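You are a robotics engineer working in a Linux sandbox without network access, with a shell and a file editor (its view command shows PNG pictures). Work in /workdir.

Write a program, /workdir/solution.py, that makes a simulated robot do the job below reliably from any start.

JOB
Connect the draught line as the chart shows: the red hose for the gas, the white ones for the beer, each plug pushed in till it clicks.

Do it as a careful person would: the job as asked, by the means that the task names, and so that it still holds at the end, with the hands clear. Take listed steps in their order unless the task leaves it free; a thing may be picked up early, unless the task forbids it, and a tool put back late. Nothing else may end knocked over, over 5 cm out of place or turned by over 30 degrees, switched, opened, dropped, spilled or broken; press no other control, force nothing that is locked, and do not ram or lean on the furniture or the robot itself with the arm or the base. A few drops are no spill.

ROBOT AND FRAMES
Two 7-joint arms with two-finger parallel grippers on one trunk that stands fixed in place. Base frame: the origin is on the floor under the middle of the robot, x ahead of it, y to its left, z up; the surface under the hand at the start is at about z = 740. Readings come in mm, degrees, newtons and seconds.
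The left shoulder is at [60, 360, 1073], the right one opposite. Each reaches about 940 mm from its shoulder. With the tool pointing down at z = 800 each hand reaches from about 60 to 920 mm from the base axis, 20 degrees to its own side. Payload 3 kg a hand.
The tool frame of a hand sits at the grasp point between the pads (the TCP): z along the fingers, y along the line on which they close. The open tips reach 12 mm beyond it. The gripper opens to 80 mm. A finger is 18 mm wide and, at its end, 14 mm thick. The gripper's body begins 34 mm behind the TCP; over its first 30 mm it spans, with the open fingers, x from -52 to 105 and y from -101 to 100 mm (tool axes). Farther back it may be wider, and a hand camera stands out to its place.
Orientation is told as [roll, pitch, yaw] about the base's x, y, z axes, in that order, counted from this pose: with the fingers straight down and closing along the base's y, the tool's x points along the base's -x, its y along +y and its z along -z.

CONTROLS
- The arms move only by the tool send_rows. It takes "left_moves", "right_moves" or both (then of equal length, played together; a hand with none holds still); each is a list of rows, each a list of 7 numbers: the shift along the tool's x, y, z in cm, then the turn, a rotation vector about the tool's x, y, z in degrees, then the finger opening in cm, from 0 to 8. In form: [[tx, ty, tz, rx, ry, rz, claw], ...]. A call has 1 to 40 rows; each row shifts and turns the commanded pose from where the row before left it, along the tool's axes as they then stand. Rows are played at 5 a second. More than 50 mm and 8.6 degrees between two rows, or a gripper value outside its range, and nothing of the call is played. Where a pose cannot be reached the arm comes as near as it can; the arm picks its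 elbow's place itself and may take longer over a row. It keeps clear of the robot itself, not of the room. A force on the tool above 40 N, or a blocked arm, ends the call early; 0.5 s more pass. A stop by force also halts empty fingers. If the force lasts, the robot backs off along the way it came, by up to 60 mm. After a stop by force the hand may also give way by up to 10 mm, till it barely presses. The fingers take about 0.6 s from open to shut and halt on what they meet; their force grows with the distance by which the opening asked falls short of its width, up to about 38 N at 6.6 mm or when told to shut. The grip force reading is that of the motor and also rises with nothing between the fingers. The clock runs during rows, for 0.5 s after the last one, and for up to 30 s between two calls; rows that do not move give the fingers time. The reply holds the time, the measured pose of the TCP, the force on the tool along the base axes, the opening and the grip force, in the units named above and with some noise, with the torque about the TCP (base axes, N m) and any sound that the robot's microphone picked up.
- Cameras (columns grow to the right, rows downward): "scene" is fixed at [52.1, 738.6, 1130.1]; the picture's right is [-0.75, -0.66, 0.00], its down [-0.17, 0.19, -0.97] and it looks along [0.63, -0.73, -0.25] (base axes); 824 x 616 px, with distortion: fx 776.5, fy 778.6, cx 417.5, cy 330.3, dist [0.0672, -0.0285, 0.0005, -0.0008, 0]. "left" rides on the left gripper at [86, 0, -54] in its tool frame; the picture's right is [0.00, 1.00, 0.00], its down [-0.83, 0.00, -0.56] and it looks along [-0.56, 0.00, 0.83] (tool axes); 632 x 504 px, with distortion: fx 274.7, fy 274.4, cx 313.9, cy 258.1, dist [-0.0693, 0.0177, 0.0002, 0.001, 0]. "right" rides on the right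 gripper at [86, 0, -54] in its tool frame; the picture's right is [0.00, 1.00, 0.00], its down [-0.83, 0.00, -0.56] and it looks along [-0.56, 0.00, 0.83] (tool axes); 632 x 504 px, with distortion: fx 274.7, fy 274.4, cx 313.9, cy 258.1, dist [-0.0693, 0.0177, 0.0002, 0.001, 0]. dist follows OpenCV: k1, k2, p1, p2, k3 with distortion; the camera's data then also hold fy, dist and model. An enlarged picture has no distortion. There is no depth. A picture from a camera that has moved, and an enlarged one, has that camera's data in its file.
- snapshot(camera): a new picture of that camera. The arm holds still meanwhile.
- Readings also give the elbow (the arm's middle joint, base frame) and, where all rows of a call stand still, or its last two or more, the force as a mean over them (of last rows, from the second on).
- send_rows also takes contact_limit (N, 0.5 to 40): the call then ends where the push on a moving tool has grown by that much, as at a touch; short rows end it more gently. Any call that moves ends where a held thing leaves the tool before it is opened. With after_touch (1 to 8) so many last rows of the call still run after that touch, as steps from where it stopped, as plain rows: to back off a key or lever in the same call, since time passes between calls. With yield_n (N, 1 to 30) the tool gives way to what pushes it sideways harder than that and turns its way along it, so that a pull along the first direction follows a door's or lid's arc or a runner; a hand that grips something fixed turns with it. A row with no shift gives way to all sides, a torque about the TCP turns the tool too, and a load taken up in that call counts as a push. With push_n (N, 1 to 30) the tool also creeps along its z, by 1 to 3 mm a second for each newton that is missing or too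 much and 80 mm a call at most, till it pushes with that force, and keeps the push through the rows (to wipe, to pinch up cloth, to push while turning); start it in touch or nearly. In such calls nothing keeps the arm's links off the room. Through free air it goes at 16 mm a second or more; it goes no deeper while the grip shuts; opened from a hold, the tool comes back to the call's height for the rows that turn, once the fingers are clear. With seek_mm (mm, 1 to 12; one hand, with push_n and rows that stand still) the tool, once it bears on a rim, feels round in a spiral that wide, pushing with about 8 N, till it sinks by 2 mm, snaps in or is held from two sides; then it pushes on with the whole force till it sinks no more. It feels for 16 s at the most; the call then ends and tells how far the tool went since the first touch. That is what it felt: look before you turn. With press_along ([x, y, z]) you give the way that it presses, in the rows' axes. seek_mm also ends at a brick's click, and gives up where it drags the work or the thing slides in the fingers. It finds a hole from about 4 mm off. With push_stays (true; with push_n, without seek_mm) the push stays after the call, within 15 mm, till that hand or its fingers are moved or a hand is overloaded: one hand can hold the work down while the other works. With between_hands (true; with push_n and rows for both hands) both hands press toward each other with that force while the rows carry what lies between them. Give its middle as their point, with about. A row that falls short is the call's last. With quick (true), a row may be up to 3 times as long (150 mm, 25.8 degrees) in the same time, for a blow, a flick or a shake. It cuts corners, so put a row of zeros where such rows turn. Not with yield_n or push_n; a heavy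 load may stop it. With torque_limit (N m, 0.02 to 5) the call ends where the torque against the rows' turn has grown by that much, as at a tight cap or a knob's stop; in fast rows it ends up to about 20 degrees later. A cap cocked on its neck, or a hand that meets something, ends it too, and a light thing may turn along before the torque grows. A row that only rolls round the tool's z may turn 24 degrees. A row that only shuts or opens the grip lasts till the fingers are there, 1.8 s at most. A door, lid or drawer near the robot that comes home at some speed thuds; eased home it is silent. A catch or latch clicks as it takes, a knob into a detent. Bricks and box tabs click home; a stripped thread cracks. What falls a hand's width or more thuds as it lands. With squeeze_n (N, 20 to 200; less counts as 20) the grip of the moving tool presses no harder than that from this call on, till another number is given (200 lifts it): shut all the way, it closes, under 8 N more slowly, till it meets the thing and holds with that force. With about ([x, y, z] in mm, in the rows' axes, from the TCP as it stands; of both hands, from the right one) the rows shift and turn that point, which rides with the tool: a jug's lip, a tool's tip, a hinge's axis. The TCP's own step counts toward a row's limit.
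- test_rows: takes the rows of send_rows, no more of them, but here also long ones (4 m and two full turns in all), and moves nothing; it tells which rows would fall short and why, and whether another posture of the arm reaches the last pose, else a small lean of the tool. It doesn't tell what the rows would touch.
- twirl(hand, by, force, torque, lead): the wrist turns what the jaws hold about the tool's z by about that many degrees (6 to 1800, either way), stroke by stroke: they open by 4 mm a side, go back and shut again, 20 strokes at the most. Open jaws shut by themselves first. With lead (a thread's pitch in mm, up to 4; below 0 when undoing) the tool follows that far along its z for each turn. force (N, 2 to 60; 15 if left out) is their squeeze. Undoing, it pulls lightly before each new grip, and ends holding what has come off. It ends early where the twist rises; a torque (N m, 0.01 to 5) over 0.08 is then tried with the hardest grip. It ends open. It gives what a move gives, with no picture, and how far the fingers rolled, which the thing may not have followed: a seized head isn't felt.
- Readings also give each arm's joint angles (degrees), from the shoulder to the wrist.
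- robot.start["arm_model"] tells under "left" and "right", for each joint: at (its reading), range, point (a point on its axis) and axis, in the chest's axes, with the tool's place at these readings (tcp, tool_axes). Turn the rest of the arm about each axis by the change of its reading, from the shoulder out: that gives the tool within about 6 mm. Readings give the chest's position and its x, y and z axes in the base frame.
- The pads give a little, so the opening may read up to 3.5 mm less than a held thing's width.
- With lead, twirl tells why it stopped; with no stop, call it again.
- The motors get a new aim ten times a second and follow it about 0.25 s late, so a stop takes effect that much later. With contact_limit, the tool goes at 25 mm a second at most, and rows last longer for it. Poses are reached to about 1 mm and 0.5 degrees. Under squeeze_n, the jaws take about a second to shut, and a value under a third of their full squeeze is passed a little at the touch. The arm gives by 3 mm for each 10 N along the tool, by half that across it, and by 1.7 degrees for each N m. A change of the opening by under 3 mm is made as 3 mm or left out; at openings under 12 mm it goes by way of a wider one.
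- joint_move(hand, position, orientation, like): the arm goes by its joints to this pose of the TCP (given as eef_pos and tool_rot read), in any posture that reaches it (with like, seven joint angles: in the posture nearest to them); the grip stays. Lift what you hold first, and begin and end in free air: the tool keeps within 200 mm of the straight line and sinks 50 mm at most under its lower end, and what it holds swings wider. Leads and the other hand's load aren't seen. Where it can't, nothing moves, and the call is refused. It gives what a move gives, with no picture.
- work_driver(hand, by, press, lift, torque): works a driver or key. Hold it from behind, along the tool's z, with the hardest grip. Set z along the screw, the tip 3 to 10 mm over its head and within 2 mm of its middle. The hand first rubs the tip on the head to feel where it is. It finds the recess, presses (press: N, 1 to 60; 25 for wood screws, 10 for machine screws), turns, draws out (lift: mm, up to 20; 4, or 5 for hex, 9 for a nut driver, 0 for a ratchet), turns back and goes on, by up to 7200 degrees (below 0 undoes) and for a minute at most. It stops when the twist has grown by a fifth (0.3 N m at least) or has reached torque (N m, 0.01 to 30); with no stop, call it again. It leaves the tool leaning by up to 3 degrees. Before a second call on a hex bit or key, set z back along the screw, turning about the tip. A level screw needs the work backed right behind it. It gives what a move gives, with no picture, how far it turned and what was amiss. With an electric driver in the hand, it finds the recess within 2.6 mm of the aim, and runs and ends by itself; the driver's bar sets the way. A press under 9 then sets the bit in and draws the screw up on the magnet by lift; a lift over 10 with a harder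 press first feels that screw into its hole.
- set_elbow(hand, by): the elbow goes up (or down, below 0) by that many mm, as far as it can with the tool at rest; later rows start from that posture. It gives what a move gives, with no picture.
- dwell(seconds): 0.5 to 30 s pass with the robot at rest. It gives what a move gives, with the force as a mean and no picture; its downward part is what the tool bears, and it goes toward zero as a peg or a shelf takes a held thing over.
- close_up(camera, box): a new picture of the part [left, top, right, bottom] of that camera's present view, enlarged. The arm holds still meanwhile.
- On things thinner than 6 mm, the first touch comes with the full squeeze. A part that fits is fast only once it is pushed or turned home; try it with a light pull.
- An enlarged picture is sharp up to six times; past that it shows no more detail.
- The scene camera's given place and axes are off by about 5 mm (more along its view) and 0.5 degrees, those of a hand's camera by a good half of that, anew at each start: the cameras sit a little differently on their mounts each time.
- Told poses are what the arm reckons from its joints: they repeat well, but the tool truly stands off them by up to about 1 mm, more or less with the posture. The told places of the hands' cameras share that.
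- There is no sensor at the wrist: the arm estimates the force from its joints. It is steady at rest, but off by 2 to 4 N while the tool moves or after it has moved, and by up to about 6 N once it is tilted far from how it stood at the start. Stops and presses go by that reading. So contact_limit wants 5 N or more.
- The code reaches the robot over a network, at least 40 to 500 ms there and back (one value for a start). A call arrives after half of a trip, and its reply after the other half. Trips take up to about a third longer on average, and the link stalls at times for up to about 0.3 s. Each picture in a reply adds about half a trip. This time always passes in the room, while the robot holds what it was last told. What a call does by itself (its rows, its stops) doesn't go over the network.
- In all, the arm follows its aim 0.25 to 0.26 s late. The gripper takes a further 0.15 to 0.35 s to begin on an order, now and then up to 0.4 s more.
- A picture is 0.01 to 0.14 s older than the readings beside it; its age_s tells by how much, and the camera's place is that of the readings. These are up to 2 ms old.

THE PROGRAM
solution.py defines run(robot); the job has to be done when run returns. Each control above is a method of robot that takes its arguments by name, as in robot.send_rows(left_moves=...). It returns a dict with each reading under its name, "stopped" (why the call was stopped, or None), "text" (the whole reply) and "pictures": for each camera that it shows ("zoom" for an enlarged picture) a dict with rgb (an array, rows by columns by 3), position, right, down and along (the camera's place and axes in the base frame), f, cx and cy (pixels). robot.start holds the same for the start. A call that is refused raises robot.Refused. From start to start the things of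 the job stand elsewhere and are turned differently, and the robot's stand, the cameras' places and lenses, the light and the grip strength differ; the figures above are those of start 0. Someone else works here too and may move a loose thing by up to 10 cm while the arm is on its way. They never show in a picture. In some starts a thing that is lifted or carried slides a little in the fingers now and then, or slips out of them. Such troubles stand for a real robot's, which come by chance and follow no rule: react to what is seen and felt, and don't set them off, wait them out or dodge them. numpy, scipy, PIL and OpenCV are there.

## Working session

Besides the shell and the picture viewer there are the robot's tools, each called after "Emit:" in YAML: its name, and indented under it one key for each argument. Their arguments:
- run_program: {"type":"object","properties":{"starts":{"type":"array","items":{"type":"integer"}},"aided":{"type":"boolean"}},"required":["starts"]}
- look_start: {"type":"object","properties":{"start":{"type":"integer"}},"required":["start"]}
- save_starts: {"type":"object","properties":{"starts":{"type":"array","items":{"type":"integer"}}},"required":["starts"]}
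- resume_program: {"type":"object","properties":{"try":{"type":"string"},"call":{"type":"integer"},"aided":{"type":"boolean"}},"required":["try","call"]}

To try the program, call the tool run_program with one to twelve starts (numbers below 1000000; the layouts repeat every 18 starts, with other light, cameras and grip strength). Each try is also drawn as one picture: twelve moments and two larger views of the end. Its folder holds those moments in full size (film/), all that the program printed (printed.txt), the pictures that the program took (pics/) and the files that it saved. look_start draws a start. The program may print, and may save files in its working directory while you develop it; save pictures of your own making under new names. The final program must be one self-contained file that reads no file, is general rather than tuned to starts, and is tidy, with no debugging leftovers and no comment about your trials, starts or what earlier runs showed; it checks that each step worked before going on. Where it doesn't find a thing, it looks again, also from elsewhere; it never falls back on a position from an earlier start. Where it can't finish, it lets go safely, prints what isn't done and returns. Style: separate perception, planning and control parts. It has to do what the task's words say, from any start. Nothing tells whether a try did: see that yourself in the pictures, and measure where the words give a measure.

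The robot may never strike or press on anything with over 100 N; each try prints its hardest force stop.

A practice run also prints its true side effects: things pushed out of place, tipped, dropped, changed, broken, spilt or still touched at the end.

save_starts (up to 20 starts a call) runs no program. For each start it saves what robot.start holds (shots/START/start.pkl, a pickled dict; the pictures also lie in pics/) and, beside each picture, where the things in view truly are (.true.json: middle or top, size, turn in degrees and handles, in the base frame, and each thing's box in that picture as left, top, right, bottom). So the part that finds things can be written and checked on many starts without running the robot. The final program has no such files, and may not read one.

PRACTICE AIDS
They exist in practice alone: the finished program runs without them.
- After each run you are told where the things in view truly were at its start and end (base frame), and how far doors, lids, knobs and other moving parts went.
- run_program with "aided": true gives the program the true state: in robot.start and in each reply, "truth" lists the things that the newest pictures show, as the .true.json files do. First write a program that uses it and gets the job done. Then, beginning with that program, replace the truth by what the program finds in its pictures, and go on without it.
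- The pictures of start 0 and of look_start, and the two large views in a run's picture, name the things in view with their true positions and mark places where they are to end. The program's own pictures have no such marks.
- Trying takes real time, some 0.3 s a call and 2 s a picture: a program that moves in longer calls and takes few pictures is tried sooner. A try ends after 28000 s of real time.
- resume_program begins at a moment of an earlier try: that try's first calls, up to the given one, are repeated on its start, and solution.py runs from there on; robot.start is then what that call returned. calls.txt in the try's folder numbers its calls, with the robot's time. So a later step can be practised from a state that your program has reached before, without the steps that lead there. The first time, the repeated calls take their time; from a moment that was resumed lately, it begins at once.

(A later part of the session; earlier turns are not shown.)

```bash
cd /workdir && wc -l parts/*.py dev/*.py && cat parts/00_head.py && cat parts/30_planning.py
```

```text
    82 parts/00_head.py
   516 parts/20_perception.py
   533 parts/30_planning.py
   246 parts/40_control.py
   136 parts/50_job.py
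    58 dev/base.py
    27 dev/cal.py
    32 dev/cam.py
    27 dev/e1.py
    21 dev/e2.py
    20 dev/e3.py
    34 dev/e4.py
    34 dev/e5.py
    54 dev/e6.py
    28 dev/kin.py
    28 dev/lib.py
    13 dev/mont.py
    23 dev/show.py
    19 dev/t1.py
    14 dev/t10.py
    12 dev/t11.py
    17 dev/t12.py
     7 dev/t13.py
     7 dev/t14.py
    16 dev/t2.py
    13 dev/t3.py
    22 dev/t4.py
    52 dev/t5.py
    13 dev/t6.py
    29 dev/t7.py
    25 dev/t8.py
    14 dev/t9.py
    40 dev/wrap.py
  2212 total
"""Connect the draught line as the chart on the wall shows.

Perception finds the sockets, the plugs and the run of each hose with the hand cameras.
Planning picks the next plug to push in, or a hose to pull clear, with a model of the hand
and of a hose that slides on the bench. Control carries that out and checks it.
Lengths are in mm and angles in degrees, in the base frame, unless said otherwise.
"""
import itertools
from dataclasses import dataclass, replace

import cv2
import numpy as np
from scipy import ndimage, optimize
from scipy.spatial import cKDTree
from scipy.spatial.transform import Rotation

CHART = (("red", "CO2 OUT", "KEG GAS"),
         ("white", "KEG BEER", "FILTER IN"),
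         ("white", "FILTER OUT", "COOLER IN"),
         ("white", "COOLER OUT", "TAP IN"))
# An appliance is known by its colour and its number of sockets; they are named left to right.
PORTS = {("black", 1): ("CO2 OUT",),
         ("black", 2): ("KEG GAS", "KEG BEER"),
         ("red", 2): ("COOLER IN", "COOLER OUT"),
         ("blue", 2): ("FILTER IN", "FILTER OUT"),
         ("wood", 1): ("TAP IN",)}
COLOUR_OF = {port: colour for colour, *ports in CHART for port in ports}
MATE_OF = {a: b for _, *ports in CHART for a, b in (ports, ports[::-1])}

BENCH_Z = 740.0
RING_RADII = (7.6, 11.0)    # the grey ring round a socket
# A plug is measured along its axis from the middle of its eight-sided body.
PLUG_HALF = 13.0            # half the body's length
PLUG_RADIUS = 8.3
PLUG_TIP = 29.0             # end of the metal stem
PLUG_TAIL = 24.0            # end of the collar, where the hose begins
HOSE_RADIUS = 3.0
HOSE_LENGTH = 438.0         # from collar to collar
DROOP = 150.0               # length of hose that hangs clear of the bench behind a socket

X, Y, Z = np.eye(3)
FINGERS_DOWN = np.diag([-1.0, 1.0, -1.0])


class Trouble(Exception):
    """A step did not work out."""


def ramp(value, low, high):
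    return np.clip((value - low) / (high - low), 0.0, 1.0)


def heading(yaw):
    """Level unit vector(s) for a yaw."""
    a = np.radians(yaw)
    return np.stack([np.cos(a), np.sin(a), np.zeros_like(a)], axis=-1)


def yaw_of(v):
    return np.degrees(np.arctan2(v[..., 1], v[..., 0]))


def wrap(angle):
    return (angle + 180.0) % 360.0 - 180.0


def hand_axes(yaw, tilt=0.0, roll=0.0):
    """Tool axes with the fingers tilted toward `yaw` and rolled about that direction."""
    angles = np.stack(np.broadcast_arrays(yaw, roll, np.negative(tilt)), axis=-1)
    turn = Rotation.from_euler("ZXY", angles.reshape(-1, 3), degrees=True).as_matrix()
    return turn.reshape(angles.shape + (3,)) @ FINGERS_DOWN


def arc_lengths(points):
    return np.r_[0.0, np.cumsum(np.linalg.norm(np.diff(points, axis=0), axis=1))]


def along_curve(points, at):
    """The points of a polyline at the given arc lengths."""
    s = arc_lengths(points)
    return np.stack([np.interp(at, s, c) for c in points.T], axis=-1)



# ---------------------------------------------------------------------------------------------
# Planning
# ---------------------------------------------------------------------------------------------

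# --- The arm and the hand ---

class Arm:
    """Kinematics of one arm, from the model that the robot tells."""
    FLANGE, WRIST_OFFSET = 207.0, 88.0

    def __init__(self, start, side):
        model, chest = start["arm_model"][side], np.array(start["chest position"])
        self.sign = 1 if side == "right" else -1
        self.home, self.ranges = np.array(model["at"], float), np.array(model["range"], float)
        self.points, self.tcp = np.array(model["point"]) + chest, np.array(model["tcp"]) + chest
        self.joint_axes = np.array(model["axis"]) / np.linalg.norm(model["axis"], axis=1, keepdims=True)
        self.tool_axes = np.array(model["tool_axes"], float).T

    def swing(self, places):
        return self.sign * yaw_of(places - self.points[0])

    def strain(self, places, axes, yaws):
        """A quick guess at how hard poses are to reach: 0 is easy, 1 and more is out of range."""
        flange = places - self.FLANGE * axes[..., 2]
        way = np.einsum("...i,...ij->...j", self.points[0] - flange, axes)
        span = np.hypot(np.hypot(way[..., 0], way[..., 1]) - self.WRIST_OFFSET, way[..., 2])
        twist = np.abs(self.swing(places) - self.sign * yaws - self.ranges[6].mean()) - np.ptp(self.ranges[6]) / 2
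        return np.maximum.reduce([0 * span, (span - 640) / 65, (300 - span) / 85, (twist + 55) / 45])

    def forward(self, posture):
        turns = Rotation.from_rotvec(self.joint_axes * (posture - self.home)[:, None], degrees=True).as_matrix()
        turn, shift, points, axes = np.eye(3), np.zeros(3), [], []
        for joint, axis, point in zip(turns, self.joint_axes, self.points):
            points.append(turn @ point + shift)
            axes.append(turn @ axis)
            turn, shift = turn @ joint, shift + turn @ (point - joint @ point)
        return turn @ self.tcp + shift, turn @ self.tool_axes, np.array(points), np.array(axes)

    def posture(self, place, axes, yaw):
        """Joint angles with the elbow up for a pose, and by how much they miss it."""
        swing = self.swing(place)
        posture = np.array([swing, 10, 0, 120, 0, 50, swing - self.sign * yaw])
        for _ in range(30):
            posture = np.clip(posture, self.ranges[:, 0] + 4, self.ranges[:, 1] - 4)
            tcp, tool_axes, points, joint_axes = self.forward(posture)
            jacobian = np.r_[np.cross(joint_axes, tcp - points).T / 300, joint_axes.T]
            miss = np.r_[(place - tcp) / 300, Rotation.from_matrix(axes @ tool_axes.T).as_rotvec()]
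            inverse = jacobian.T @ np.linalg.inv(jacobian @ jacobian.T + 1e-4 * np.eye(6))
            upright = -0.5 * np.radians(posture[2]) * np.eye(7)[2]
            step = inverse @ (miss - jacobian @ upright) + upright
            posture = posture + np.degrees(step) * 0.35 / max(np.abs(step).max(), 0.35)
        return posture, 300 * np.linalg.norm(miss)


def box(middle, half, lean=0.0):
    return np.array(middle, float), np.array(half, float), Rotation.from_euler("y", lean, degrees=True).as_matrix()


HAND_BOXES = (box((0, 0, -40), (13, 101, 6)),              # underside of the body
              box((0, 0, -73), (22, 101, 28)),             # body
              box((-37, 0, -66), (15, 15, 22)),            # bracket on its front
              box((0, 0, -165), (46, 46, 55)),             # wrist
              box((92.5, 0, -69), (12.5, 13, 15), -34))    # camera
HAND_CORNERS = np.concatenate([middle + (np.array(list(itertools.product((-1, 1), repeat=3))) * half) @ lean.T
                               for middle, half, lean in HAND_BOXES])
FINGER_TIP, FINGER_HALF_WIDTH, FINGER_THICKNESS = 12.5, 9.0, 14.0
CLUTTER_TOP = BENCH_Z + 175


def finger_box(opening):
    """The space that the open fingers take or close on."""
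    return box((0, 0, FINGER_TIP - 24), (FINGER_HALF_WIDTH, opening / 2 + FINGER_THICKNESS, 24))


def gap_to_balls(boxes, places, axes, balls):
    """Least gap between boxes in the tool frame and balls (x, y, z, radius), for each pose."""
    local = np.float32(balls[..., :3] - places[..., None, :]) @ np.float32(axes)
    gaps = []
    for middle, half, lean in boxes:
        beyond = np.abs((local - np.float32(middle)) @ np.float32(lean)) - np.float32(half)
        gaps.append(np.linalg.norm(np.maximum(beyond, 0), axis=-1) + np.minimum(beyond.max(axis=-1), 0))
    return (np.min(gaps, axis=0) - balls[..., 3]).min(axis=-1, initial=100.0)


def plug_balls(end):
    along = np.array([-19.0, -9.0, 0.0, 9.0, 18.0, 25.0])
    return np.c_[end.centre + np.outer(along, heading(end.yaw)), [5.0, 9.0, 9.0, 9.0, 4.0, 4.0]]


def hose_balls(hose):
    points = along_curve(hose.points, np.arange(0, arc_lengths(hose.points)[-1], 8.0))
    return np.concatenate([np.c_[points, np.full(len(points), HOSE_RADIUS)]]
                          + [plug_balls(end) for end in hose.ends if end and not end.port])


@dataclass
class Scene:
    """What the last look at the bench showed."""
    sockets: dict
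    area: tuple
    hoses: list
    taken: tuple

    @property
    def face_x(self):
        return min(place[0] for place in self.sockets.values())

    def firm_gap(self, places, axes, face=True):
        """Least gap between the hand and what does not give: appliances, seated plugs, things at the side."""
        corners = places[..., None, :] + HAND_CORNERS @ np.swapaxes(axes, -1, -2)
        taper = 0.3 * np.maximum(corners[..., 2] - (BENCH_Z + 100), 0)
        gap = np.maximum(self.area[2] + taper - corners[..., 1], corners[..., 2] - CLUTTER_TOP)
        if face:
            gap = np.minimum(gap, self.face_x - corners[..., 0])
        seated = np.reshape([plug_balls(seated_end(p, self.sockets[p]))[:4] for p in self.taken], (-1, 4))
        return np.minimum(gap.min(axis=-1), gap_to_balls(HAND_BOXES + (finger_box(PLUG_OPENING),), places, axes, seated))


# --- A hose that slides on the bench ---

LINKS = np.r_[PLUG_TIP + PLUG_TAIL, np.full(20, HOSE_LENGTH / 20), PLUG_TIP + PLUG_TAIL]
STATIONS = np.r_[0.0, np.cumsum(LINKS)]
STIFFNESS = 200.0 ** 3      # bending stiffness, in units of the friction on 1 mm of hose
PLUG_FRICTION = 140.0       # in the same units
U_HALF = 60.0
TOUCH_DOWN = (0.7, 1.1)
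AIR = 0.01
# At rest a hose makes a half turn: the share of it that falls on each joint between two links.
U_BEND = np.diff(ramp((STATIONS[:-1] + STATIONS[1:] - STATIONS[-1]) / 2, -U_HALF, U_HALF))


def chain_of(hose):
    """The hose from above as a chain of LINKS from tip to tip; a stretch out of sight goes on straight."""
    points = hose.points[:, :2]
    first, last = hose.ends
    if last is None:
        onward = (points[-1] - points[-min(4, len(points))]) / np.linalg.norm(points[-1] - points[-min(4, len(points))])
        points = np.r_[points, [points[-1] + onward * max(HOSE_LENGTH - arc_lengths(points)[-1], 1.0)]]
    else:
        onward = heading(last.yaw)[:2]
    nodes = along_curve(points, np.linspace(0, arc_lengths(points)[-1], len(LINKS) - 1))
    return np.r_[[nodes[0] + LINKS[0] * heading(first.yaw)[:2]], nodes, [nodes[-1] + LINKS[-1] * onward]]


def slide(chain, friction, pinned, targets, walls, stiffness):
    """Slow motion of an elastic chain with dry friction, for a batch of moves.

    `pinned` (step, move, node) tells which nodes follow `targets`; no node passes the greatest x
    and y in `walls`. Returns the nodes after each step.
    """
    count = len(LINKS)
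    angles = np.unwrap(np.arctan2(*np.diff(chain, axis=0).T[::-1]))
    state = np.tile(np.r_[chain[0], angles], (pinned.shape[1], 1))
    sprung = np.pi * np.sign(np.diff(angles) @ U_BEND) - (angles[-1] - angles[0])
    rest = np.r_[0.0, 0.0, angles + sprung * np.r_[0.0, np.cumsum(U_BEND)]]
    bends = np.c_[np.zeros((count - 1, 2)), np.diff(np.eye(count), axis=0)]
    springs = np.r_[2.0, np.ones(count - 3), 2.0] / LINKS[1]
    bending = np.reshape(stiffness, (-1, 1, 1)) * (bends.T * springs @ bends)
    moved_first = np.r_[0, 0, 1:count + 1]
    shared_first = np.maximum.outer(moved_first, moved_first)
    diagonal = np.arange(2, count + 2)

    def unfold():
        links = LINKS[:, None] * np.stack([np.cos(state[:, 2:]), np.sin(state[:, 2:])], axis=-1)
        return np.cumsum(np.concatenate([state[:, None, :2], links], axis=1), axis=1), links

    def beyond(values):
        return np.cumsum(values[:, ::-1], axis=1)[:, ::-1]

    nodes, links = unfold()
    slip, history = np.ones(pinned.shape[1:]), []
    for drag, pins, target in zip(friction, pinned, targets):
        before = nodes
        goal = np.where(pins[..., None], target, before)
        for _ in range(4):
            hold = np.where(pins, 3e4, drag / np.maximum(slip, 0.1))[..., None]
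            contact = 1000.0 * (nodes > walls)
            force = beyond(hold * (goal - nodes) + contact * (walls - nodes))[:, moved_first]
            weight = beyond(hold + contact)
            lever = np.concatenate([np.broadcast_to(np.eye(2), (len(state), 2, 2)), links[..., ::-1] * [-1, 1]], axis=1)
            system = bending + sum(lever[:, :, None, c] * lever[:, None, :, c] * weight[:, shared_first, c] for c in (0, 1))
            system[:, diagonal, diagonal] += 200.0 + np.clip((force[:, 2:] * links).sum(axis=2), 0, 1e6)
            push = (lever * force).sum(axis=2) - (bending @ (state - rest)[..., None])[..., 0]
            step = np.linalg.solve(system, push[..., None])[..., 0]
            state = state + step * 0.5 / np.maximum(np.abs(step[:, 2:]).max(axis=1, keepdims=True), 0.5)
            nodes, links = unfold()
            slip = np.linalg.norm(nodes - before, axis=2)
        history.append(nodes)
    return np.array(history)


# --- Choosing the next move ---

PLUG_OPENING, HOSE_OPENING = 26.0, 18.0
PLUG_CARRY, HOSE_CARRY = 58.0, 30.0      # how high a thing is lifted
RUN_UP = 42.0                            # straight stretch before the stem reaches the socket
STEPS = 32
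BLOCKED = 6.0                            # costs are counted roughly in extra moves


@dataclass
class Grip:
    """How a hand holds one link of a hose's chain; with `port`, the plug is to go in there."""
    side: str
    link: int
    ahead: tuple        # how far ahead of the TCP the link's two nodes lie
    start: np.ndarray   # x, y and yaw of the TCP
    opening: float
    tilt: float = 0.0
    port: str = None
    roll: float = 0.0
    cost: float = 0.0

    @property
    def on_plug(self):
        return self.link in (0, len(LINKS) - 1)

    @property
    def carry(self):
        return PLUG_CARRY if self.port else HOSE_CARRY


@dataclass
class Move:
    hose: Hose
    grip: Grip
    controls: np.ndarray    # of a cubic curve in x, y and yaw
    cost: float
    outcome: np.ndarray = None


def floor_height(tilt):
    """Height of the TCP at which the finger tips all but touch the bench."""
    return BENCH_Z + 0.9 + FINGER_TIP * np.cos(np.radians(tilt)) + FINGER_HALF_WIDTH * np.sin(np.radians(tilt))


def plug_hold(port):
    """Tilt of the hand and the TCP's distance behind the plug's middle; the tall cooler needs more room."""
    return (30.0, 13.0) if port.startswith("COOLER") else (25.0, 6.0)


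def path_poses(controls, tilt, roll, carry, steps=STEPS):
    """Places, axes and yaws of the TCP along curves: it rises at once and rolls in the second half."""
< truncated lines 363-420 >
...      fingers = (finger_box(opening),)
        return (shortfall(self.scene.firm_gap(places, axes), 12 + spare, 3)
                + shortfall(gap_to_balls(fingers, places, axes, self.others), 6 + spare / 2, 1)
                + shortfall(gap_to_balls(fingers, places, axes, own), 4 + spare / 2, 0)
                + 0.7 * shortfall(gap_to_balls(HAND_BOXES, places, axes, self.others), 3, -2)
                + shortfall(np.minimum(places[:, 0] - self.scene.area[0], places[:, 1] - self.scene.area[1]), 10, -5))

    def reach_cost(self, side, starts, tilt):
        places = np.c_[starts[:, :2], np.full(len(starts), floor_height(tilt))]
        return strain_cost(self.arms[side].strain(places, hand_axes(starts[:, 2], tilt), starts[:, 2]))

    def past_cost(self, grip):
        return 2.0 * sum(side == grip.side and np.linalg.norm(start - grip.start) < 20 for side, start in self.failed)

    def plug_options(self, nodes, link, port, first_port, spare=0.0):
        """For chains `nodes`: (side, start poses, costs) of taking the plug at `link` to `port`.

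        Where the other plug sits in `first_port`, the plug has to turn the way that leaves no loop.
        """
        nodes = nodes if link else nodes[:, ::-1]
        tilt, back = plug_hold(port)
        angles = np.degrees(np.unwrap(np.arctan2(*np.moveaxis(np.diff(nodes, axis=1), -1, 0)[::-1])))
        yaws = angles[:, -1]
        way = heading(yaws)[:, :2]
        places = nodes[:, -1] - (PLUG_TIP + back) * way
        own = np.concatenate([nodes[:, :-6], (nodes[:, :-7] + nodes[:, 1:-6]) / 2], axis=1)
        crossed = self.other_tree.query(nodes[:, None, -1] - np.arange(0, 61, 12)[:, None] * way[:, None])[0].min(axis=1)
        cost = self.room_cost(np.c_[places, yaws], tilt, PLUG_OPENING, own, spare) + 1.5 * ramp(crossed, 12, 6)
        at_socket = socket_pose(self.scene.sockets[port], port, 0.0, 16.0)
        for side, arm in self.arms.items():
            if first_port:
                leftward = self.scene.sockets[port][1] > self.scene.sockets[first_port][1]
                turned = yaws - angles[:, 0] + (180 if leftward else -180)
            else:
                turned = wrap(yaws - 75 * arm.sign) + 75 * arm.sign
            starts = np.c_[places, turned]
            yield side, starts, cost + self.reach_cost(side, starts, tilt) + strain_cost(arm.strain(*at_socket, 0.0))

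    def insert_grips(self):
        first_port = next(iter(self.hose.ports), None)
        for link, port in itertools.product(self.links, self.ports):
            if self.hose.ends[link > 0] is None:
                continue
            tilt, back = plug_hold(port)
            ahead = (PLUG_TIP + back, back - PLUG_TAIL)
            for side, starts, costs in self.plug_options(self.chain[None], link, port, first_port):
                yield Grip(side, link, ahead[::-1] if link else ahead, starts[0], PLUG_OPENING, tilt, port,
                           roll_for(self.scene, port), costs[0])

    def drag_grips(self):
        """Upright grips on a loose plug or on hose that lies on the bench; closing lines the link up."""
        front, right, _ = self.scene.area
        for link in range(len(LINKS)):
            first, second = self.chain[link:link + 2]
            on_plug = link in (0, len(LINKS) - 1)
            if (any(abs(STATIONS[link] - STATIONS[seat]) < DROOP + 30 for seat in self.seated)
                    or on_plug and self.hose.ends[link > 0] is None):
                continue
            behind = LINKS[link] / 2 if not on_plug else PLUG_TAIL if link else PLUG_TIP
            place = first + (second - first) * behind / LINKS[link]
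            own = self.chain[np.abs(np.arange(len(STATIONS)) - link - 0.5) > 3]
            for skew in (0, -25, 25, -45, 45):
                width = (2 * PLUG_HALF if on_plug else 2 * FINGER_HALF_WIDTH) * np.sin(np.radians(abs(skew)))
                opening = (PLUG_OPENING if on_plug else HOSE_OPENING) + width
                starts = np.array([[*place, yaw_of(second - first) + skew + flip] for flip in (0, 180)])
                costs = self.room_cost(starts, 0.0, opening, own[None]) + abs(skew) / 120
                for (side, arm), k in itertools.product(self.arms.items(), (0, 1)):
                    start = np.r_[place, wrap(starts[k, 2] - 75 * arm.sign) + 75 * arm.sign]
                    ahead = np.array([-behind, LINKS[link] - behind]) * (1 - 2 * k)
                    if costs[k] < BLOCKED / 2 and place[0] > front + 8 and place[1] > right + 8:
                        yield Grip(side, link, tuple(ahead), start, opening,
                                   cost=1.0 + costs[k] + self.reach_cost(side, start[None], 0.0)[0])

    def simulate(self, grips, places, yaws, stiffness):
        """Play the moves on the model: the path, then the push into the socket or the letting go.

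        Returns the chain after each step, the share of each node's weight that is on the bench,
        and by how much the hose is too short for the move.
        """
        rows, ending = np.arange(len(grips)), np.arange(1, 6)[:, None] / 5
        links = np.array([grip.link for grip in grips])
        onward = ending * X * (RUN_UP + PLUG_TIP - PLUG_HALF) * bool(grips[0].port)
        places = np.concatenate([places, places[:, -1:] + onward], axis=1)
        yaws = np.pad(yaws, ((0, 0), (0, len(ending))), "edge")
        pinned = np.zeros((places.shape[1], len(grips), len(STATIONS)), bool)
        targets = np.tile(self.chain, pinned.shape[:2] + (1, 1))
        for k in (0, 1):
            ahead = np.array([grip.ahead[k] for grip in grips])[:, None, None]
            targets[:, rows, links + k] = np.swapaxes(places + ahead * heading(yaws), 0, 1)[..., :2]
            pinned[:, rows, links + k] = True
        from_hand = np.abs(STATIONS - (STATIONS[links] + LINKS[links] / 2)[:, None]) - LINKS[links, None] / 2
        span = DROOP * (np.array([grip.carry for grip in grips])[:, None] / PLUG_CARRY) ** 0.3
        lying = np.tile(ramp(from_hand / span, *TOUCH_DOWN), (len(pinned), 1, 1))
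        if not grips[0].port:
            pinned[-len(ending):], lying[-len(ending):] = False, 1.0
        for link in self.seated:
            pinned[..., link:link + 2] = True
            lying = lying * ramp(np.abs(STATIONS - STATIONS[max(link, 1)]) / DROOP, *TOUCH_DOWN)
        weights = np.r_[PLUG_FRICTION / 2, PLUG_FRICTION / 2 + 10, LINKS[2:-1], PLUG_FRICTION / 2 + 10, PLUG_FRICTION / 2]
        walls = np.maximum([self.scene.face_x - 4, self.scene.area[2] - 3], self.chain)
        history = slide(self.chain, (lying + AIR) * weights, pinned, targets, walls, stiffness)
        missed = (np.linalg.norm(history - targets, axis=3) * pinned)[4:].max(axis=(0, 2))
        return history, lying, missed

    def hose_cost(self, history, lying):
        """Cost of what the hose does on the way: nearing edges, kinking, sweeping over other hoses."""
        front, right, left = self.scene.area
        history = np.r_[np.broadcast_to(self.chain, history[:1].shape), history]
        inside = np.minimum(history[..., 0] - front, history[..., 1] - right)
        plug_nodes = [link + k for link in self.links for k in (0, 1)]
        plugs = inside[..., plug_nodes].min(axis=2)
        peril = 1.5 * ramp(plugs, 50, 10) ** 2 + 3.0 * ramp(plugs, 12, -5) + np.maximum(-plugs, 0) / 40
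        peril += np.maximum(10 - inside, 0).sum(axis=2) / (150 if self.seated else 50)
        peril += 0.7 * ramp(history[..., plug_nodes, 1].max(axis=2), left - 40, left - 5)
        peril += 0.4 * ramp(history[..., 1].max(axis=2), left - 20, left - 3)
        cost = peril.max(axis=0) - peril[0] + 0.5 * peril[-1]
        links = np.diff(history, axis=2)
        bends = np.abs(wrap(np.diff(yaw_of(links), axis=2))).max(axis=(0, 2))
        cost += 3.0 * ramp(bends, 55, 100) ** 2
        touching = self.other_tree.query(history[1:], distance_upper_bound=12)[0] < 12
        bulk = np.where(np.isin(np.arange(len(STATIONS)), plug_nodes), 3.0, 1.0)
        cost += 0.001 * (np.linalg.norm(np.diff(history, axis=0), axis=3) * touching * lying * bulk).sum(axis=(0, 2))
        return cost + 0.5 * ramp(self.plug_tree.query(history[-1])[0].min(axis=1), 30, 15)

    def outlook(self, grips, nodes):
        """Cost of taking up the next plug from where each move leaves the hose."""
        cost = np.zeros(len(grips))
        for link, port in {(grip.link, grip.port) if grip.port else (None, None) for grip in grips}:
            rows = [k for k, grip in enumerate(grips) if not port or (grip.link, grip.port) == (link, port)]
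            if not port:
                wanted = [(k, p, next(iter(self.hose.ports), None)) for k in self.links for p in self.ports]
            else:
                wanted = [(k, MATE_OF[port], port) for k in self.links if k != link]
            if wanted:
                best = np.min([c for w in wanted for _, _, c in self.plug_options(nodes[rows], *w, spare=22.0)], axis=0)
                cost[rows] = np.minimum(best, 1.1 + 0.12 * best) if port else best
        return cost

    def judge(self, grips, controls, stiffness):
        """The cost of each move and the chain that it leaves."""
        tilt, roll, carry = np.array([(grip.tilt, grip.roll, grip.carry) for grip in grips]).T
        places, axes, yaws = path_poses(controls, tilt, roll, carry)
        history, lying, missed = self.simulate(grips, places, yaws, stiffness)
        cost = np.array([grip.cost for grip in grips]) + self.hose_cost(history, lying) + BLOCKED * ramp(missed, 2, 6)
        cost += np.linalg.norm(np.diff(places, axis=1), axis=2).sum(axis=1) / 1500 + np.abs(np.diff(yaws)).sum(axis=1) / 800
        gaps = self.scene.firm_gap(places[:, 1::2], axes[:, 1::2])
        cost += shortfall(gaps, 20, 4).mean(axis=1) + shortfall(gaps.min(axis=1), 5, 3)
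        for side, arm in self.arms.items():
            rows = [k for k, grip in enumerate(grips) if grip.side == side]
            cost[rows] += 0.5 * strain_cost(arm.strain(places[rows], axes[rows], yaws[rows]).max(axis=1))
        if grips[0].port:
            tips = places[..., 0] + np.array([max(grip.ahead) for grip in grips])[:, None] * heading(yaws)[..., 0]
            cost += 2.0 * ramp(tips[:, STEPS // 4:].max(axis=1), self.scene.face_x - RUN_UP + 3, self.scene.face_x - 15)
        else:
            cost += 0.5 * self.room_cost(controls[:, 3], 0.0, HOSE_OPENING, np.zeros((1, 0, 2)))
        return cost + self.outlook(grips, history[-1]), history[-1]

    def first_guess(self, grip):
        if grip.port:
            goal = np.r_[socket_pose(self.scene.sockets[grip.port], grip.port, grip.roll, -RUN_UP)[0][:2], 0.0]
        else:
            goal = grip.start + self.random.normal(0, [70, 80, 40])
        return self.varied(grip, np.linspace(grip.start, goal, 4) - [[0], [1], [1], [0]] * X * 30 * bool(grip.port), 1.0)

    def varied(self, grip, controls, amount):
        controls = controls.copy()
        controls[1:3] += amount * self.random.normal(0, [80, 90, 40] if grip.port else [25, 25, 12], (2, 3))
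        if not grip.port:
            controls += np.outer(np.linspace(0, 1, 4), amount * self.random.normal(0, [45, 50, 30]))
        return controls

    def reachable(self, grip, controls):
        places, axes, yaws = path_poses(controls, grip.tilt, grip.roll, grip.carry, steps=3)
        poses = [(np.r_[grip.start[:2], floor_height(grip.tilt)], hand_axes(grip.start[2], grip.tilt), grip.start[2])]
        poses += zip(places, axes, yaws)
        if grip.port:
            poses.append((*socket_pose(self.scene.sockets[grip.port], grip.port, grip.roll, 22.0), 0.0))
        return all(self.arms[grip.side].posture(*pose)[1] < 2 for pose in poses)

    def search(self, grips):
        """The best move with one of the grips: random curves, then variations of the best ones."""
        grips = [replace(grip, cost=grip.cost + self.past_cost(grip)) for grip in grips if grip.cost < BLOCKED / 2 + 1]
        if not grips:
            return None
        chance = np.exp(-2.0 * np.array([grip.cost for grip in grips]))
        drawn = [grips[k] for k in self.random.choice(len(grips), min(240, 60 * len(grips)), p=chance / chance.sum())]
        trial = [(grip, self.first_guess(grip)) for grip in drawn]
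        for amount in (0.45, 0.25, None):
            costs, _ = self.judge([g for g, _ in trial], np.array([c for _, c in trial]), STIFFNESS)
            best = [trial[k] for k in np.argsort(costs)[:12]]
            trial = best + [(g, self.varied(g, c, amount)) for g, c in best for _ in range(8) if amount]
        scales = np.repeat([1.0, 0.55, 1.8], len(best))
        costs, chains = self.judge([g for g, _ in best] * 3, np.array([c for _, c in best] * 3), STIFFNESS * scales)
        costs = costs.reshape(3, -1).mean(axis=0)
        return next((Move(self.hose, *best[k], costs[k], chains[k]) for k in np.argsort(costs)
                     if self.reachable(*best[k])), None)


def share_out(scene):
    """(hose, its open ports) for each hose that is not connected; loose hoses get the nearest lines."""
    begun = {port for hose in scene.hoses for port in hose.ports} | set(scene.taken)
    tasks = [(hose, [MATE_OF[hose.ports[0]]]) for hose in scene.hoses
             if len(hose.ports) == 1 and MATE_OF[hose.ports[0]] not in begun]
    loose = [hose for hose in scene.hoses if not hose.ports]
    lines = [(colour, ports) for colour, *ports in CHART if not begun & set(ports)]
    distance = np.reshape([(hose.points[:, 1].mean() - np.mean([scene.sockets[p][1] for p in ports])) ** 2
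                           + 1e9 * (hose.colour != colour) for hose in loose for colour, ports in lines],
                          (len(loose), len(lines)))
    pairs = [(loose[i], lines[j][1]) for i, j in zip(*optimize.linear_sum_assignment(distance)) if distance[i, j] < 1e9]
    return tasks + sorted(pairs, key=lambda pair: -np.mean([end.centre[0] for end in pair[0].ends if end]))


def choose_move(scene, arms, failed, drags, random):
    """The best next move. Begun hoses come first, then those that connected hoses would cover.

    `drags` counts the moves since a plug last went in: the more, the readier it is to try one.
    """
    best = None
    for rank, (hose, ports) in enumerate(share_out(scene)):
        delay = 0.8 * rank
        if best and best.cost < delay + 0.5:
            break
        planner = Planner(scene, hose, ports, arms, failed, random)
        unsure = hose.ports and hose.colour == "white" and hose.certainty < 6 - drags
        moves = [None if unsure else planner.search(list(planner.insert_grips()))]
        if planner.ports and not (moves[0] and moves[0].cost < 2.5 + 0.7 * drags):
            moves.append(planner.search(list(planner.drag_grips())))
        for move in filter(None, moves):
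            move.cost += delay + (0 if move.grip.port else 0.7 * drags)
            best = move if best is None or move.cost < best.cost else best
    return best
```

```bash
cd /workdir && cat parts/40_control.py parts/50_job.py
```

```text
# ---------------------------------------------------------------------------------------------
# Control
# ---------------------------------------------------------------------------------------------

CAMERA_MOUNT = np.array([86.0, 0.0, -54.0, 0.0, 0.0, 0.0])
HOVER_Z = BENCH_Z + 250
PUSH = 26.0


class Hand:
    """One arm with its gripper and camera. Rows count from the pose last told, which is kept here."""

    def __init__(self, robot, side):
        self.robot, self.side = robot, side
        self.arm = Arm(robot.start, side)
        self.mount = CAMERA_MOUNT
        self.clicked = False
        self.note(robot.start)
        self.aim, self.opening = (self.position, self.axes), 80.0
        self.lens = robot.start["pictures"][side]
        self.lens_axes = {key: self.axes.T @ self.lens[key] for key in ("right", "down", "along")}
        self.parked = False

    def note(self, reply):
        self.position = np.array(reply[self.side + "_eef_pos"], float)
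        self.axes = Rotation.from_euler("xyz", reply[self.side + "_tool_rot"], degrees=True).as_matrix() @ FINGERS_DOWN
        self.width = reply[self.side + "_grip_width"]
        self.clicked |= any(line.startswith("heard") and ("snap" in line or "click" in line)
                            for line in reply["text"].splitlines())

    def rows_through(self, poses, step, turn):
        place, axes = self.aim
        rows = []
        for goal, goal_axes in poses:
            whole = Rotation.from_matrix(axes.T @ goal_axes).as_rotvec(degrees=True)
            count = int(max(1, np.ceil(np.linalg.norm(goal - place) / step), np.ceil(np.linalg.norm(whole) / turn)))
            for _ in range(count):
                rows.append([*(axes.T @ (goal - place) / count / 10), *(whole / count), self.opening / 10])
                axes = axes @ Rotation.from_rotvec(whole / count, degrees=True).as_matrix()
            place = goal
        return np.array(rows).tolist()

    def send(self, rows, **options):
        """Play rows; returns whether they ran to their end."""
        self.parked = False
        for first in range(0, len(rows), 40):
            reply = self.robot.send_rows(**{self.side + "_moves": rows[first:first + 40]}, **options)
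            self.note(reply)
            place, axes = self.aim
            for row in rows[first:first + 40]:
                place = place + 10 * axes @ row[:3]
                axes = axes @ Rotation.from_rotvec(row[3:6], degrees=True).as_matrix()
            short = np.linalg.norm(place - self.position) > 4 or np.trace(axes.T @ self.axes) < 2.995
            self.aim = (self.position, self.axes) if reply["stopped"] or short or "push_n" in options else (place, axes)
            if reply["stopped"] or short and "push_n" not in options:
                return False
        return True

    def move(self, *poses, step=40.0, turn=8.0, **options):
        return self.send(self.rows_through(poses, step, turn), **options)

    def shift(self, offset, **options):
        return self.move((self.aim[0] + offset, self.aim[1]), **options)

    def in_reach(self, *poses):
        rows = self.rows_through(poses, 1000.0, 90.0)
        return "fall short" not in self.robot.test_rows(**{self.side + "_moves": rows})["text"]

    def grip(self, opening):
        self.opening = opening
        self.send([[0, 0, 0, 0, 0, 0, opening / 10]] * 2)

    def push(self, seek):
        """Press toward the appliances, feeling round by `seek` mm for the socket."""
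        self.send([[0, 0, 0, 0, 0, 0, self.opening / 10]] * 5, push_n=PUSH, seek_mm=seek,
                  press_along=(self.axes.T @ X).tolist())

    def rise(self):
        if self.position[2] < HOVER_Z - 5:
            self.shift((HOVER_Z - self.aim[0][2]) * Z)

    def jump(self, place, axes, yaw):
        """Go to a pose high above the bench, in the posture that suits that yaw."""
        self.parked = False
        posture, _ = self.arm.posture(place, axes, yaw)
        angles = Rotation.from_matrix(axes @ FINGERS_DOWN).as_euler("xyz", degrees=True)
        try:
            self.note(self.robot.joint_move(hand=self.side, position=place.tolist(), orientation=angles.tolist(),
                                            like=posture.tolist()))
        except self.robot.Refused as refusal:
            raise Trouble(f"the {self.side} hand cannot get there: {refusal}") from None
        if np.linalg.norm(self.position - place) > 5:
            self.aim = (self.position, self.axes)
            raise Trouble(f"the {self.side} hand stopped on its way")
        self.aim = (place, axes)

    def park(self):
        if not self.parked:
            self.rise()
            self.jump(np.array([350.0, -480.0 * self.arm.sign, BENCH_Z + 380]), FINGERS_DOWN, 0.0)
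            self.parked = True

    def place_camera(self, eye, yaw, tilt, roll=0.0):
        axes = hand_axes(yaw, tilt, roll)
        self.jump(eye - axes @ self.mount[:3], axes, yaw)

    def look(self, points=None):
        """A picture; with `points`, an enlarged one of the part that holds them."""
        if points is None:
            reply = self.robot.snapshot(camera=self.side)
        else:
            lens = dict(self.lens, **{key: self.axes @ axis for key, axis in self.lens_axes.items()})
            uv = View(lens, self.position, self.axes, self.mount).project(points)
            size = np.array(self.lens["rgb"].shape[1::-1])
            low = np.clip(uv.min(axis=0), 0, size - 60)
            high = np.clip(uv.max(axis=0), low + 60, size)
            reply = self.robot.close_up(camera=self.side, box=np.r_[low, high].astype(int).tolist())
        return View(next(iter(reply["pictures"].values())), self.position, self.axes, self.mount)

    def look_round(self, point, reach):
        return self.look(point + np.c_[grid((-reach, reach), (-reach, reach)), np.zeros(4)])


def take_plug(hand, move):
    """Look at the plug from two heights, then grip its body with the hand tilted along it.

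    Returns how far the TCP is above the plug's axis.
    """
    grip, colour = move.grip, move.hose.colour
    seen = move.hose.ends[grip.link > 0]
    _, back = plug_hold(grip.port)
    hand.jump(np.r_[grip.start[:2], HOVER_Z], hand_axes(grip.start[2]), grip.start[2])
    hand.opening = grip.opening
    if not hand.shift(-110 * Z):
        raise Trouble("the plug is out of reach")
    views = [hand.look_round(seen.centre, 40)]
    plug, contrast = fit_plug(views, colour, seen, 8)
    if contrast < 0.7 or abs(plug.yaw - seen.yaw) > 15:
        raise Trouble("the plug is not where it was")

    def grip_pose(height):
        return np.r_[(plug.centre - back * heading(plug.yaw))[:2], height], hand_axes(plug.yaw, grip.tilt)
    if not hand.move(grip_pose(floor_height(grip.tilt) + 55), step=20):
        raise Trouble("the plug is out of reach")
    views.append(hand.look_round(plug.centre, 30))
    plug, contrast = fit_plug(views, colour, plug, 2)
    if contrast < 0.65:
        raise Trouble("the plug has moved or does not lie flat")
    close_on(hand, move, grip_pose(floor_height(grip.tilt)))
    return hand.position[2] - BENCH_Z - PLUG_RADIUS


def take_link(hand, move):
    """Grip a plug or a stretch of hose with the hand upright, in order to pull it."""
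    grip = move.grip
    place, axes = np.r_[grip.start[:2], floor_height(0.0)], hand_axes(grip.start[2])
    hand.jump(np.r_[place[:2], HOVER_Z], axes, grip.start[2])
    hand.opening = grip.opening
    if not hand.move((place + 55 * Z, axes)):
        raise Trouble("the hose is out of reach")
    first, second = chain_of(move.hose)[grip.link:grip.link + 2]
    along = np.outer(np.linspace(-11, 11, 9), heading(yaw_of(second - first)))
    spot = np.r_[place[:2], BENCH_Z + (PLUG_RADIUS if grip.on_plug else HOSE_RADIUS)]
    if not still_there(hand.look_round(spot, 30), move.hose.colour, spot + along):
        raise Trouble("the hose is not where it was")
    close_on(hand, move, (place, axes))


def close_on(hand, move, pose):
    """Lower the open fingers to the bench and shut them, if the move can be played from there."""
    places, axes, _ = path_poses(move.controls, move.grip.tilt, move.grip.roll, move.grip.carry, steps=12)
    if not hand.in_reach(pose, *zip(places, axes)):
        raise Trouble("the move is out of reach")
    if not hand.move(pose, step=10, contact_limit=9) and hand.position[2] > pose[0][2] + 1.5:
        raise Trouble("the fingers met something")
    hand.grip(0.0)
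    check_hold(hand, move.grip)


def check_hold(hand, grip):
    wanted = 2 * (PLUG_RADIUS if grip.on_plug else HOSE_RADIUS)
    if not wanted - 3.5 < hand.width < wanted + 2.5:
        raise Trouble(f"the fingers are {hand.width:.0f} mm apart, not {wanted:.0f}")


def carry(hand, move):
    grip = move.grip
    places, axes, _ = path_poses(move.controls, grip.tilt, grip.roll, grip.carry, steps=16)
    lifted = (hand.aim[0] + grip.carry * Z, hand.aim[1])
    if not hand.move(lifted, *zip(places, axes), step=18, turn=7):
        raise Trouble("the carry was cut short")
    check_hold(hand, grip)


def plug_in(hand, socket, grip, above):
    """Push the plug in hand into the socket and let go of it; returns whether it clicked."""
    def pose(depth):
        place, axes = socket_pose(socket, grip.port, grip.roll, depth)
        return place + (above + BENCH_Z + PLUG_RADIUS - floor_height(grip.tilt)) * Z, axes

    hand.clicked = False
    for seek in (5, 9):
        hand.move(pose(-20), step=15)
        hand.move(pose(-3), step=10, contact_limit=8)
        check_hold(hand, grip)
        hand.push(seek)
        if hand.clicked or hand.position[0] > pose(9)[0][0]:
            break
    else:
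        raise Trouble("the plug does not find the socket")
    hand.grip(PLUG_OPENING)
    if not hand.clicked:
        push_home(hand, socket, grip)
    hand.shift(-50 * hand.axes[:, 2], step=15)
    return hand.clicked


def push_home(hand, socket, grip):
    """Take a plug that sticks in the socket by its collar and push on the back of its body."""
    place, axes = socket_pose(socket, grip.port, grip.roll, 0.0)
    collar = hand.position[0] - (PLUG_HALF - plug_hold(grip.port)[1]) - 19.0
    hand.move((np.r_[collar, hand.position[1:]], axes), step=8)
    hand.grip(0.0)
    if hand.width > 3:
        hand.push(1)
    hand.grip(PLUG_OPENING)


def set_down(hand, face_x, tilt):
    """Put down what the hand holds, clear of the appliances, and rise."""
    if hand.opening == 0 and hand.width > 2 and hand.position[2] > floor_height(tilt) + 10:
        hand.shift(min(face_x - 120 - hand.position[0], 0.0) * X, step=15)
        yaw = yaw_of(hand.axes[:, 1]) - 90
        hand.move((hand.aim[0], hand_axes(yaw, tilt)))
        hand.shift((floor_height(tilt) + 4 - hand.aim[0][2]) * Z, step=10, contact_limit=8)
    if hand.opening == 0:
        hand.grip(PLUG_OPENING)
    hand.rise()


def drop_off(hand, grip):
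    """End a pull: lower the hand and open it."""
    hand.shift((3 - grip.carry) * Z, step=10, contact_limit=8)
    hand.grip(PLUG_OPENING if grip.on_plug else HOSE_OPENING)


# ---------------------------------------------------------------------------------------------
# The job
# ---------------------------------------------------------------------------------------------

# Views of the sockets, as for the right hand: offset along the row, distance, yaw, tilt, roll.
SOCKET_VIEWS = ((-20, 270, 0, 25, 0), (-50, 260, -30, 22, 0), (110, 260, 0, 28, 0),
                (80, 280, 35, 22, 0), (100, 280, 0, 12, 22), (0, 280, 0, 12, -22))
ROW_LENGTH = 340.0          # roughly, from the filter to the middle of the other half of the row
MOST_MOVES = 50


class Job:
    def __init__(self, robot):
        self.hands = {side: Hand(robot, side) for side in ("left", "right")}
        self.hand = self.hands["right"]
        self.random = np.random.default_rng(0)
        self.sockets = {}       # as each arm reckons them
        self.plugged = {}       # port: whether the plug that was left in it has clicked
        self.scene = None
        self.looks = 0

    def use(self, side):
        """Make that hand the working one; the other gets out of its way."""
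        self.hands["left" if side == "right" else "right"].park()
        self.hand = self.hands[side]
        self.hand.rise()
        return self.hand

    def find_sockets(self):
        for x, y in ((450, -150), (520, -60), (420, -260), (450, -150)):
            try:
                hand = self.use("right")
                hand.jump(np.array([x, y, BENCH_Z + 340.0]), FINGERS_DOWN, 0.0)
                rough = find_filter(hand.look())
                if rough is None:
                    raise Trouble("the filter is not in view")
                views = {side: self.view_sockets(side, rough) for side in ("right", "left")}
                self.sockets, mounts = measure_sockets(views, {s: h.mount for s, h in self.hands.items()}, rough[0])
            except Trouble as trouble:
                print("Looking again:", trouble)
            else:
                for side, hand in self.hands.items():
                    hand.mount = mounts[side]
                return
        raise Trouble("the sockets were not found")

    def view_sockets(self, side, rough):
        hand, views = self.use(side), []
        sign = hand.arm.sign
        for offset, distance, yaw, tilt, roll in SOCKET_VIEWS:
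            target = np.array([rough[0], rough[1] + ROW_LENGTH * (side == "left") + sign * offset, BENCH_Z + 50])
            sight = hand_axes(sign * yaw, tilt, sign * roll) @ [-0.45, 0.0, 0.893]
            hand.place_camera(target - distance * sight, sign * yaw, tilt, sign * roll)
            views.append(hand.look())
        return views

    def survey(self, aside=0.0):
        """Look down on the bench and trace the hoses."""
        hand = self.use(self.hand.side)
        sockets = self.sockets[hand.side]
        places = np.array(list(sockets.values()))
        face_x, middle = places[:, 0].mean(), (places[:, 1].min() + places[:, 1].max()) / 2
        hand.place_camera(np.array([face_x - 215, middle + aside, BENCH_Z + 420]), 0.0, -8.0)
        tiles = [hand.look(np.c_[grid((face_x - 340, face_x + 25), middle + np.array(ys)), np.full(4, BENCH_Z)])
                 for ys in ((-385, 12), (-12, 390))]
        bench = BenchMap(tiles, face_x, (middle - 395, middle + 395))
        area = self.scene.area if self.scene else bench.free_area()
        seated = [seated_end(port, sockets[port]) for port in self.plugged]
        seated = [end for end in seated if bench.holds_plug(end, COLOUR_OF[end.port])]
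        hoses = []
        for colour in ("red", "white"):
            ends = [end for end in seated if COLOUR_OF[end.port] == colour] + find_plugs(bench, colour, seated)
            hoses += trace_hoses(bench, colour, ends, area, self.scene.hoses if self.scene else [])
        self.scene = Scene(sockets, area, hoses, tuple(end.port for end in seated))

    def missing(self):
        """The lines of the chart that the last look does not show as connected and clicked."""
        done = [set(hose.ports) for hose in self.scene.hoses if all(self.plugged[port] for port in hose.ports)]
        return [ports for _, *ports in CHART if set(ports) not in done]

    def carry_out(self, move):
        grip = move.grip
        hand = self.use(grip.side)
        try:
            if grip.port:
                above = take_plug(hand, move)
                carry(hand, move)
                self.plugged[grip.port] = plug_in(hand, self.sockets[grip.side][grip.port], grip, above)
            else:
                take_link(hand, move)
                carry(hand, move)
                drop_off(hand, grip)
        finally:
            set_down(hand, self.scene.face_x, grip.tilt)

    def connect(self):
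        arms = {side: hand.arm for side, hand in self.hands.items()}
        failed, drags, idle = [], 0, 0
        for _ in range(MOST_MOVES):
            self.survey(aside=(0, 70, -70, 130, -130)[idle % 5])
            if not self.missing():
                return
            move = choose_move(self.scene, arms, failed, drags, self.random)
            if move is None:
                idle += 1
                if idle == 5:
                    return
                continue
            idle = 0
            try:
                self.carry_out(move)
                drags = 0 if move.grip.port else drags + 1
            except Trouble as trouble:
                print("Trying anew:", trouble)
                failed.append((move.grip.side, move.grip.start))

    def finish(self):
        for hand in self.hands.values():
            hand.park()


def run(robot):
    job = Job(robot)
    try:
        job.find_sockets()
        job.connect()
    except (Trouble, robot.Refused) as trouble:
        print("Giving up:", trouble)
    job.finish()
    missing = job.missing() if job.scene else [ports for _, *ports in CHART]
    for first, second in missing:
        print(f"Not done: {first} to {second}")
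    if not missing:
        print("All four lines are connected.")
```

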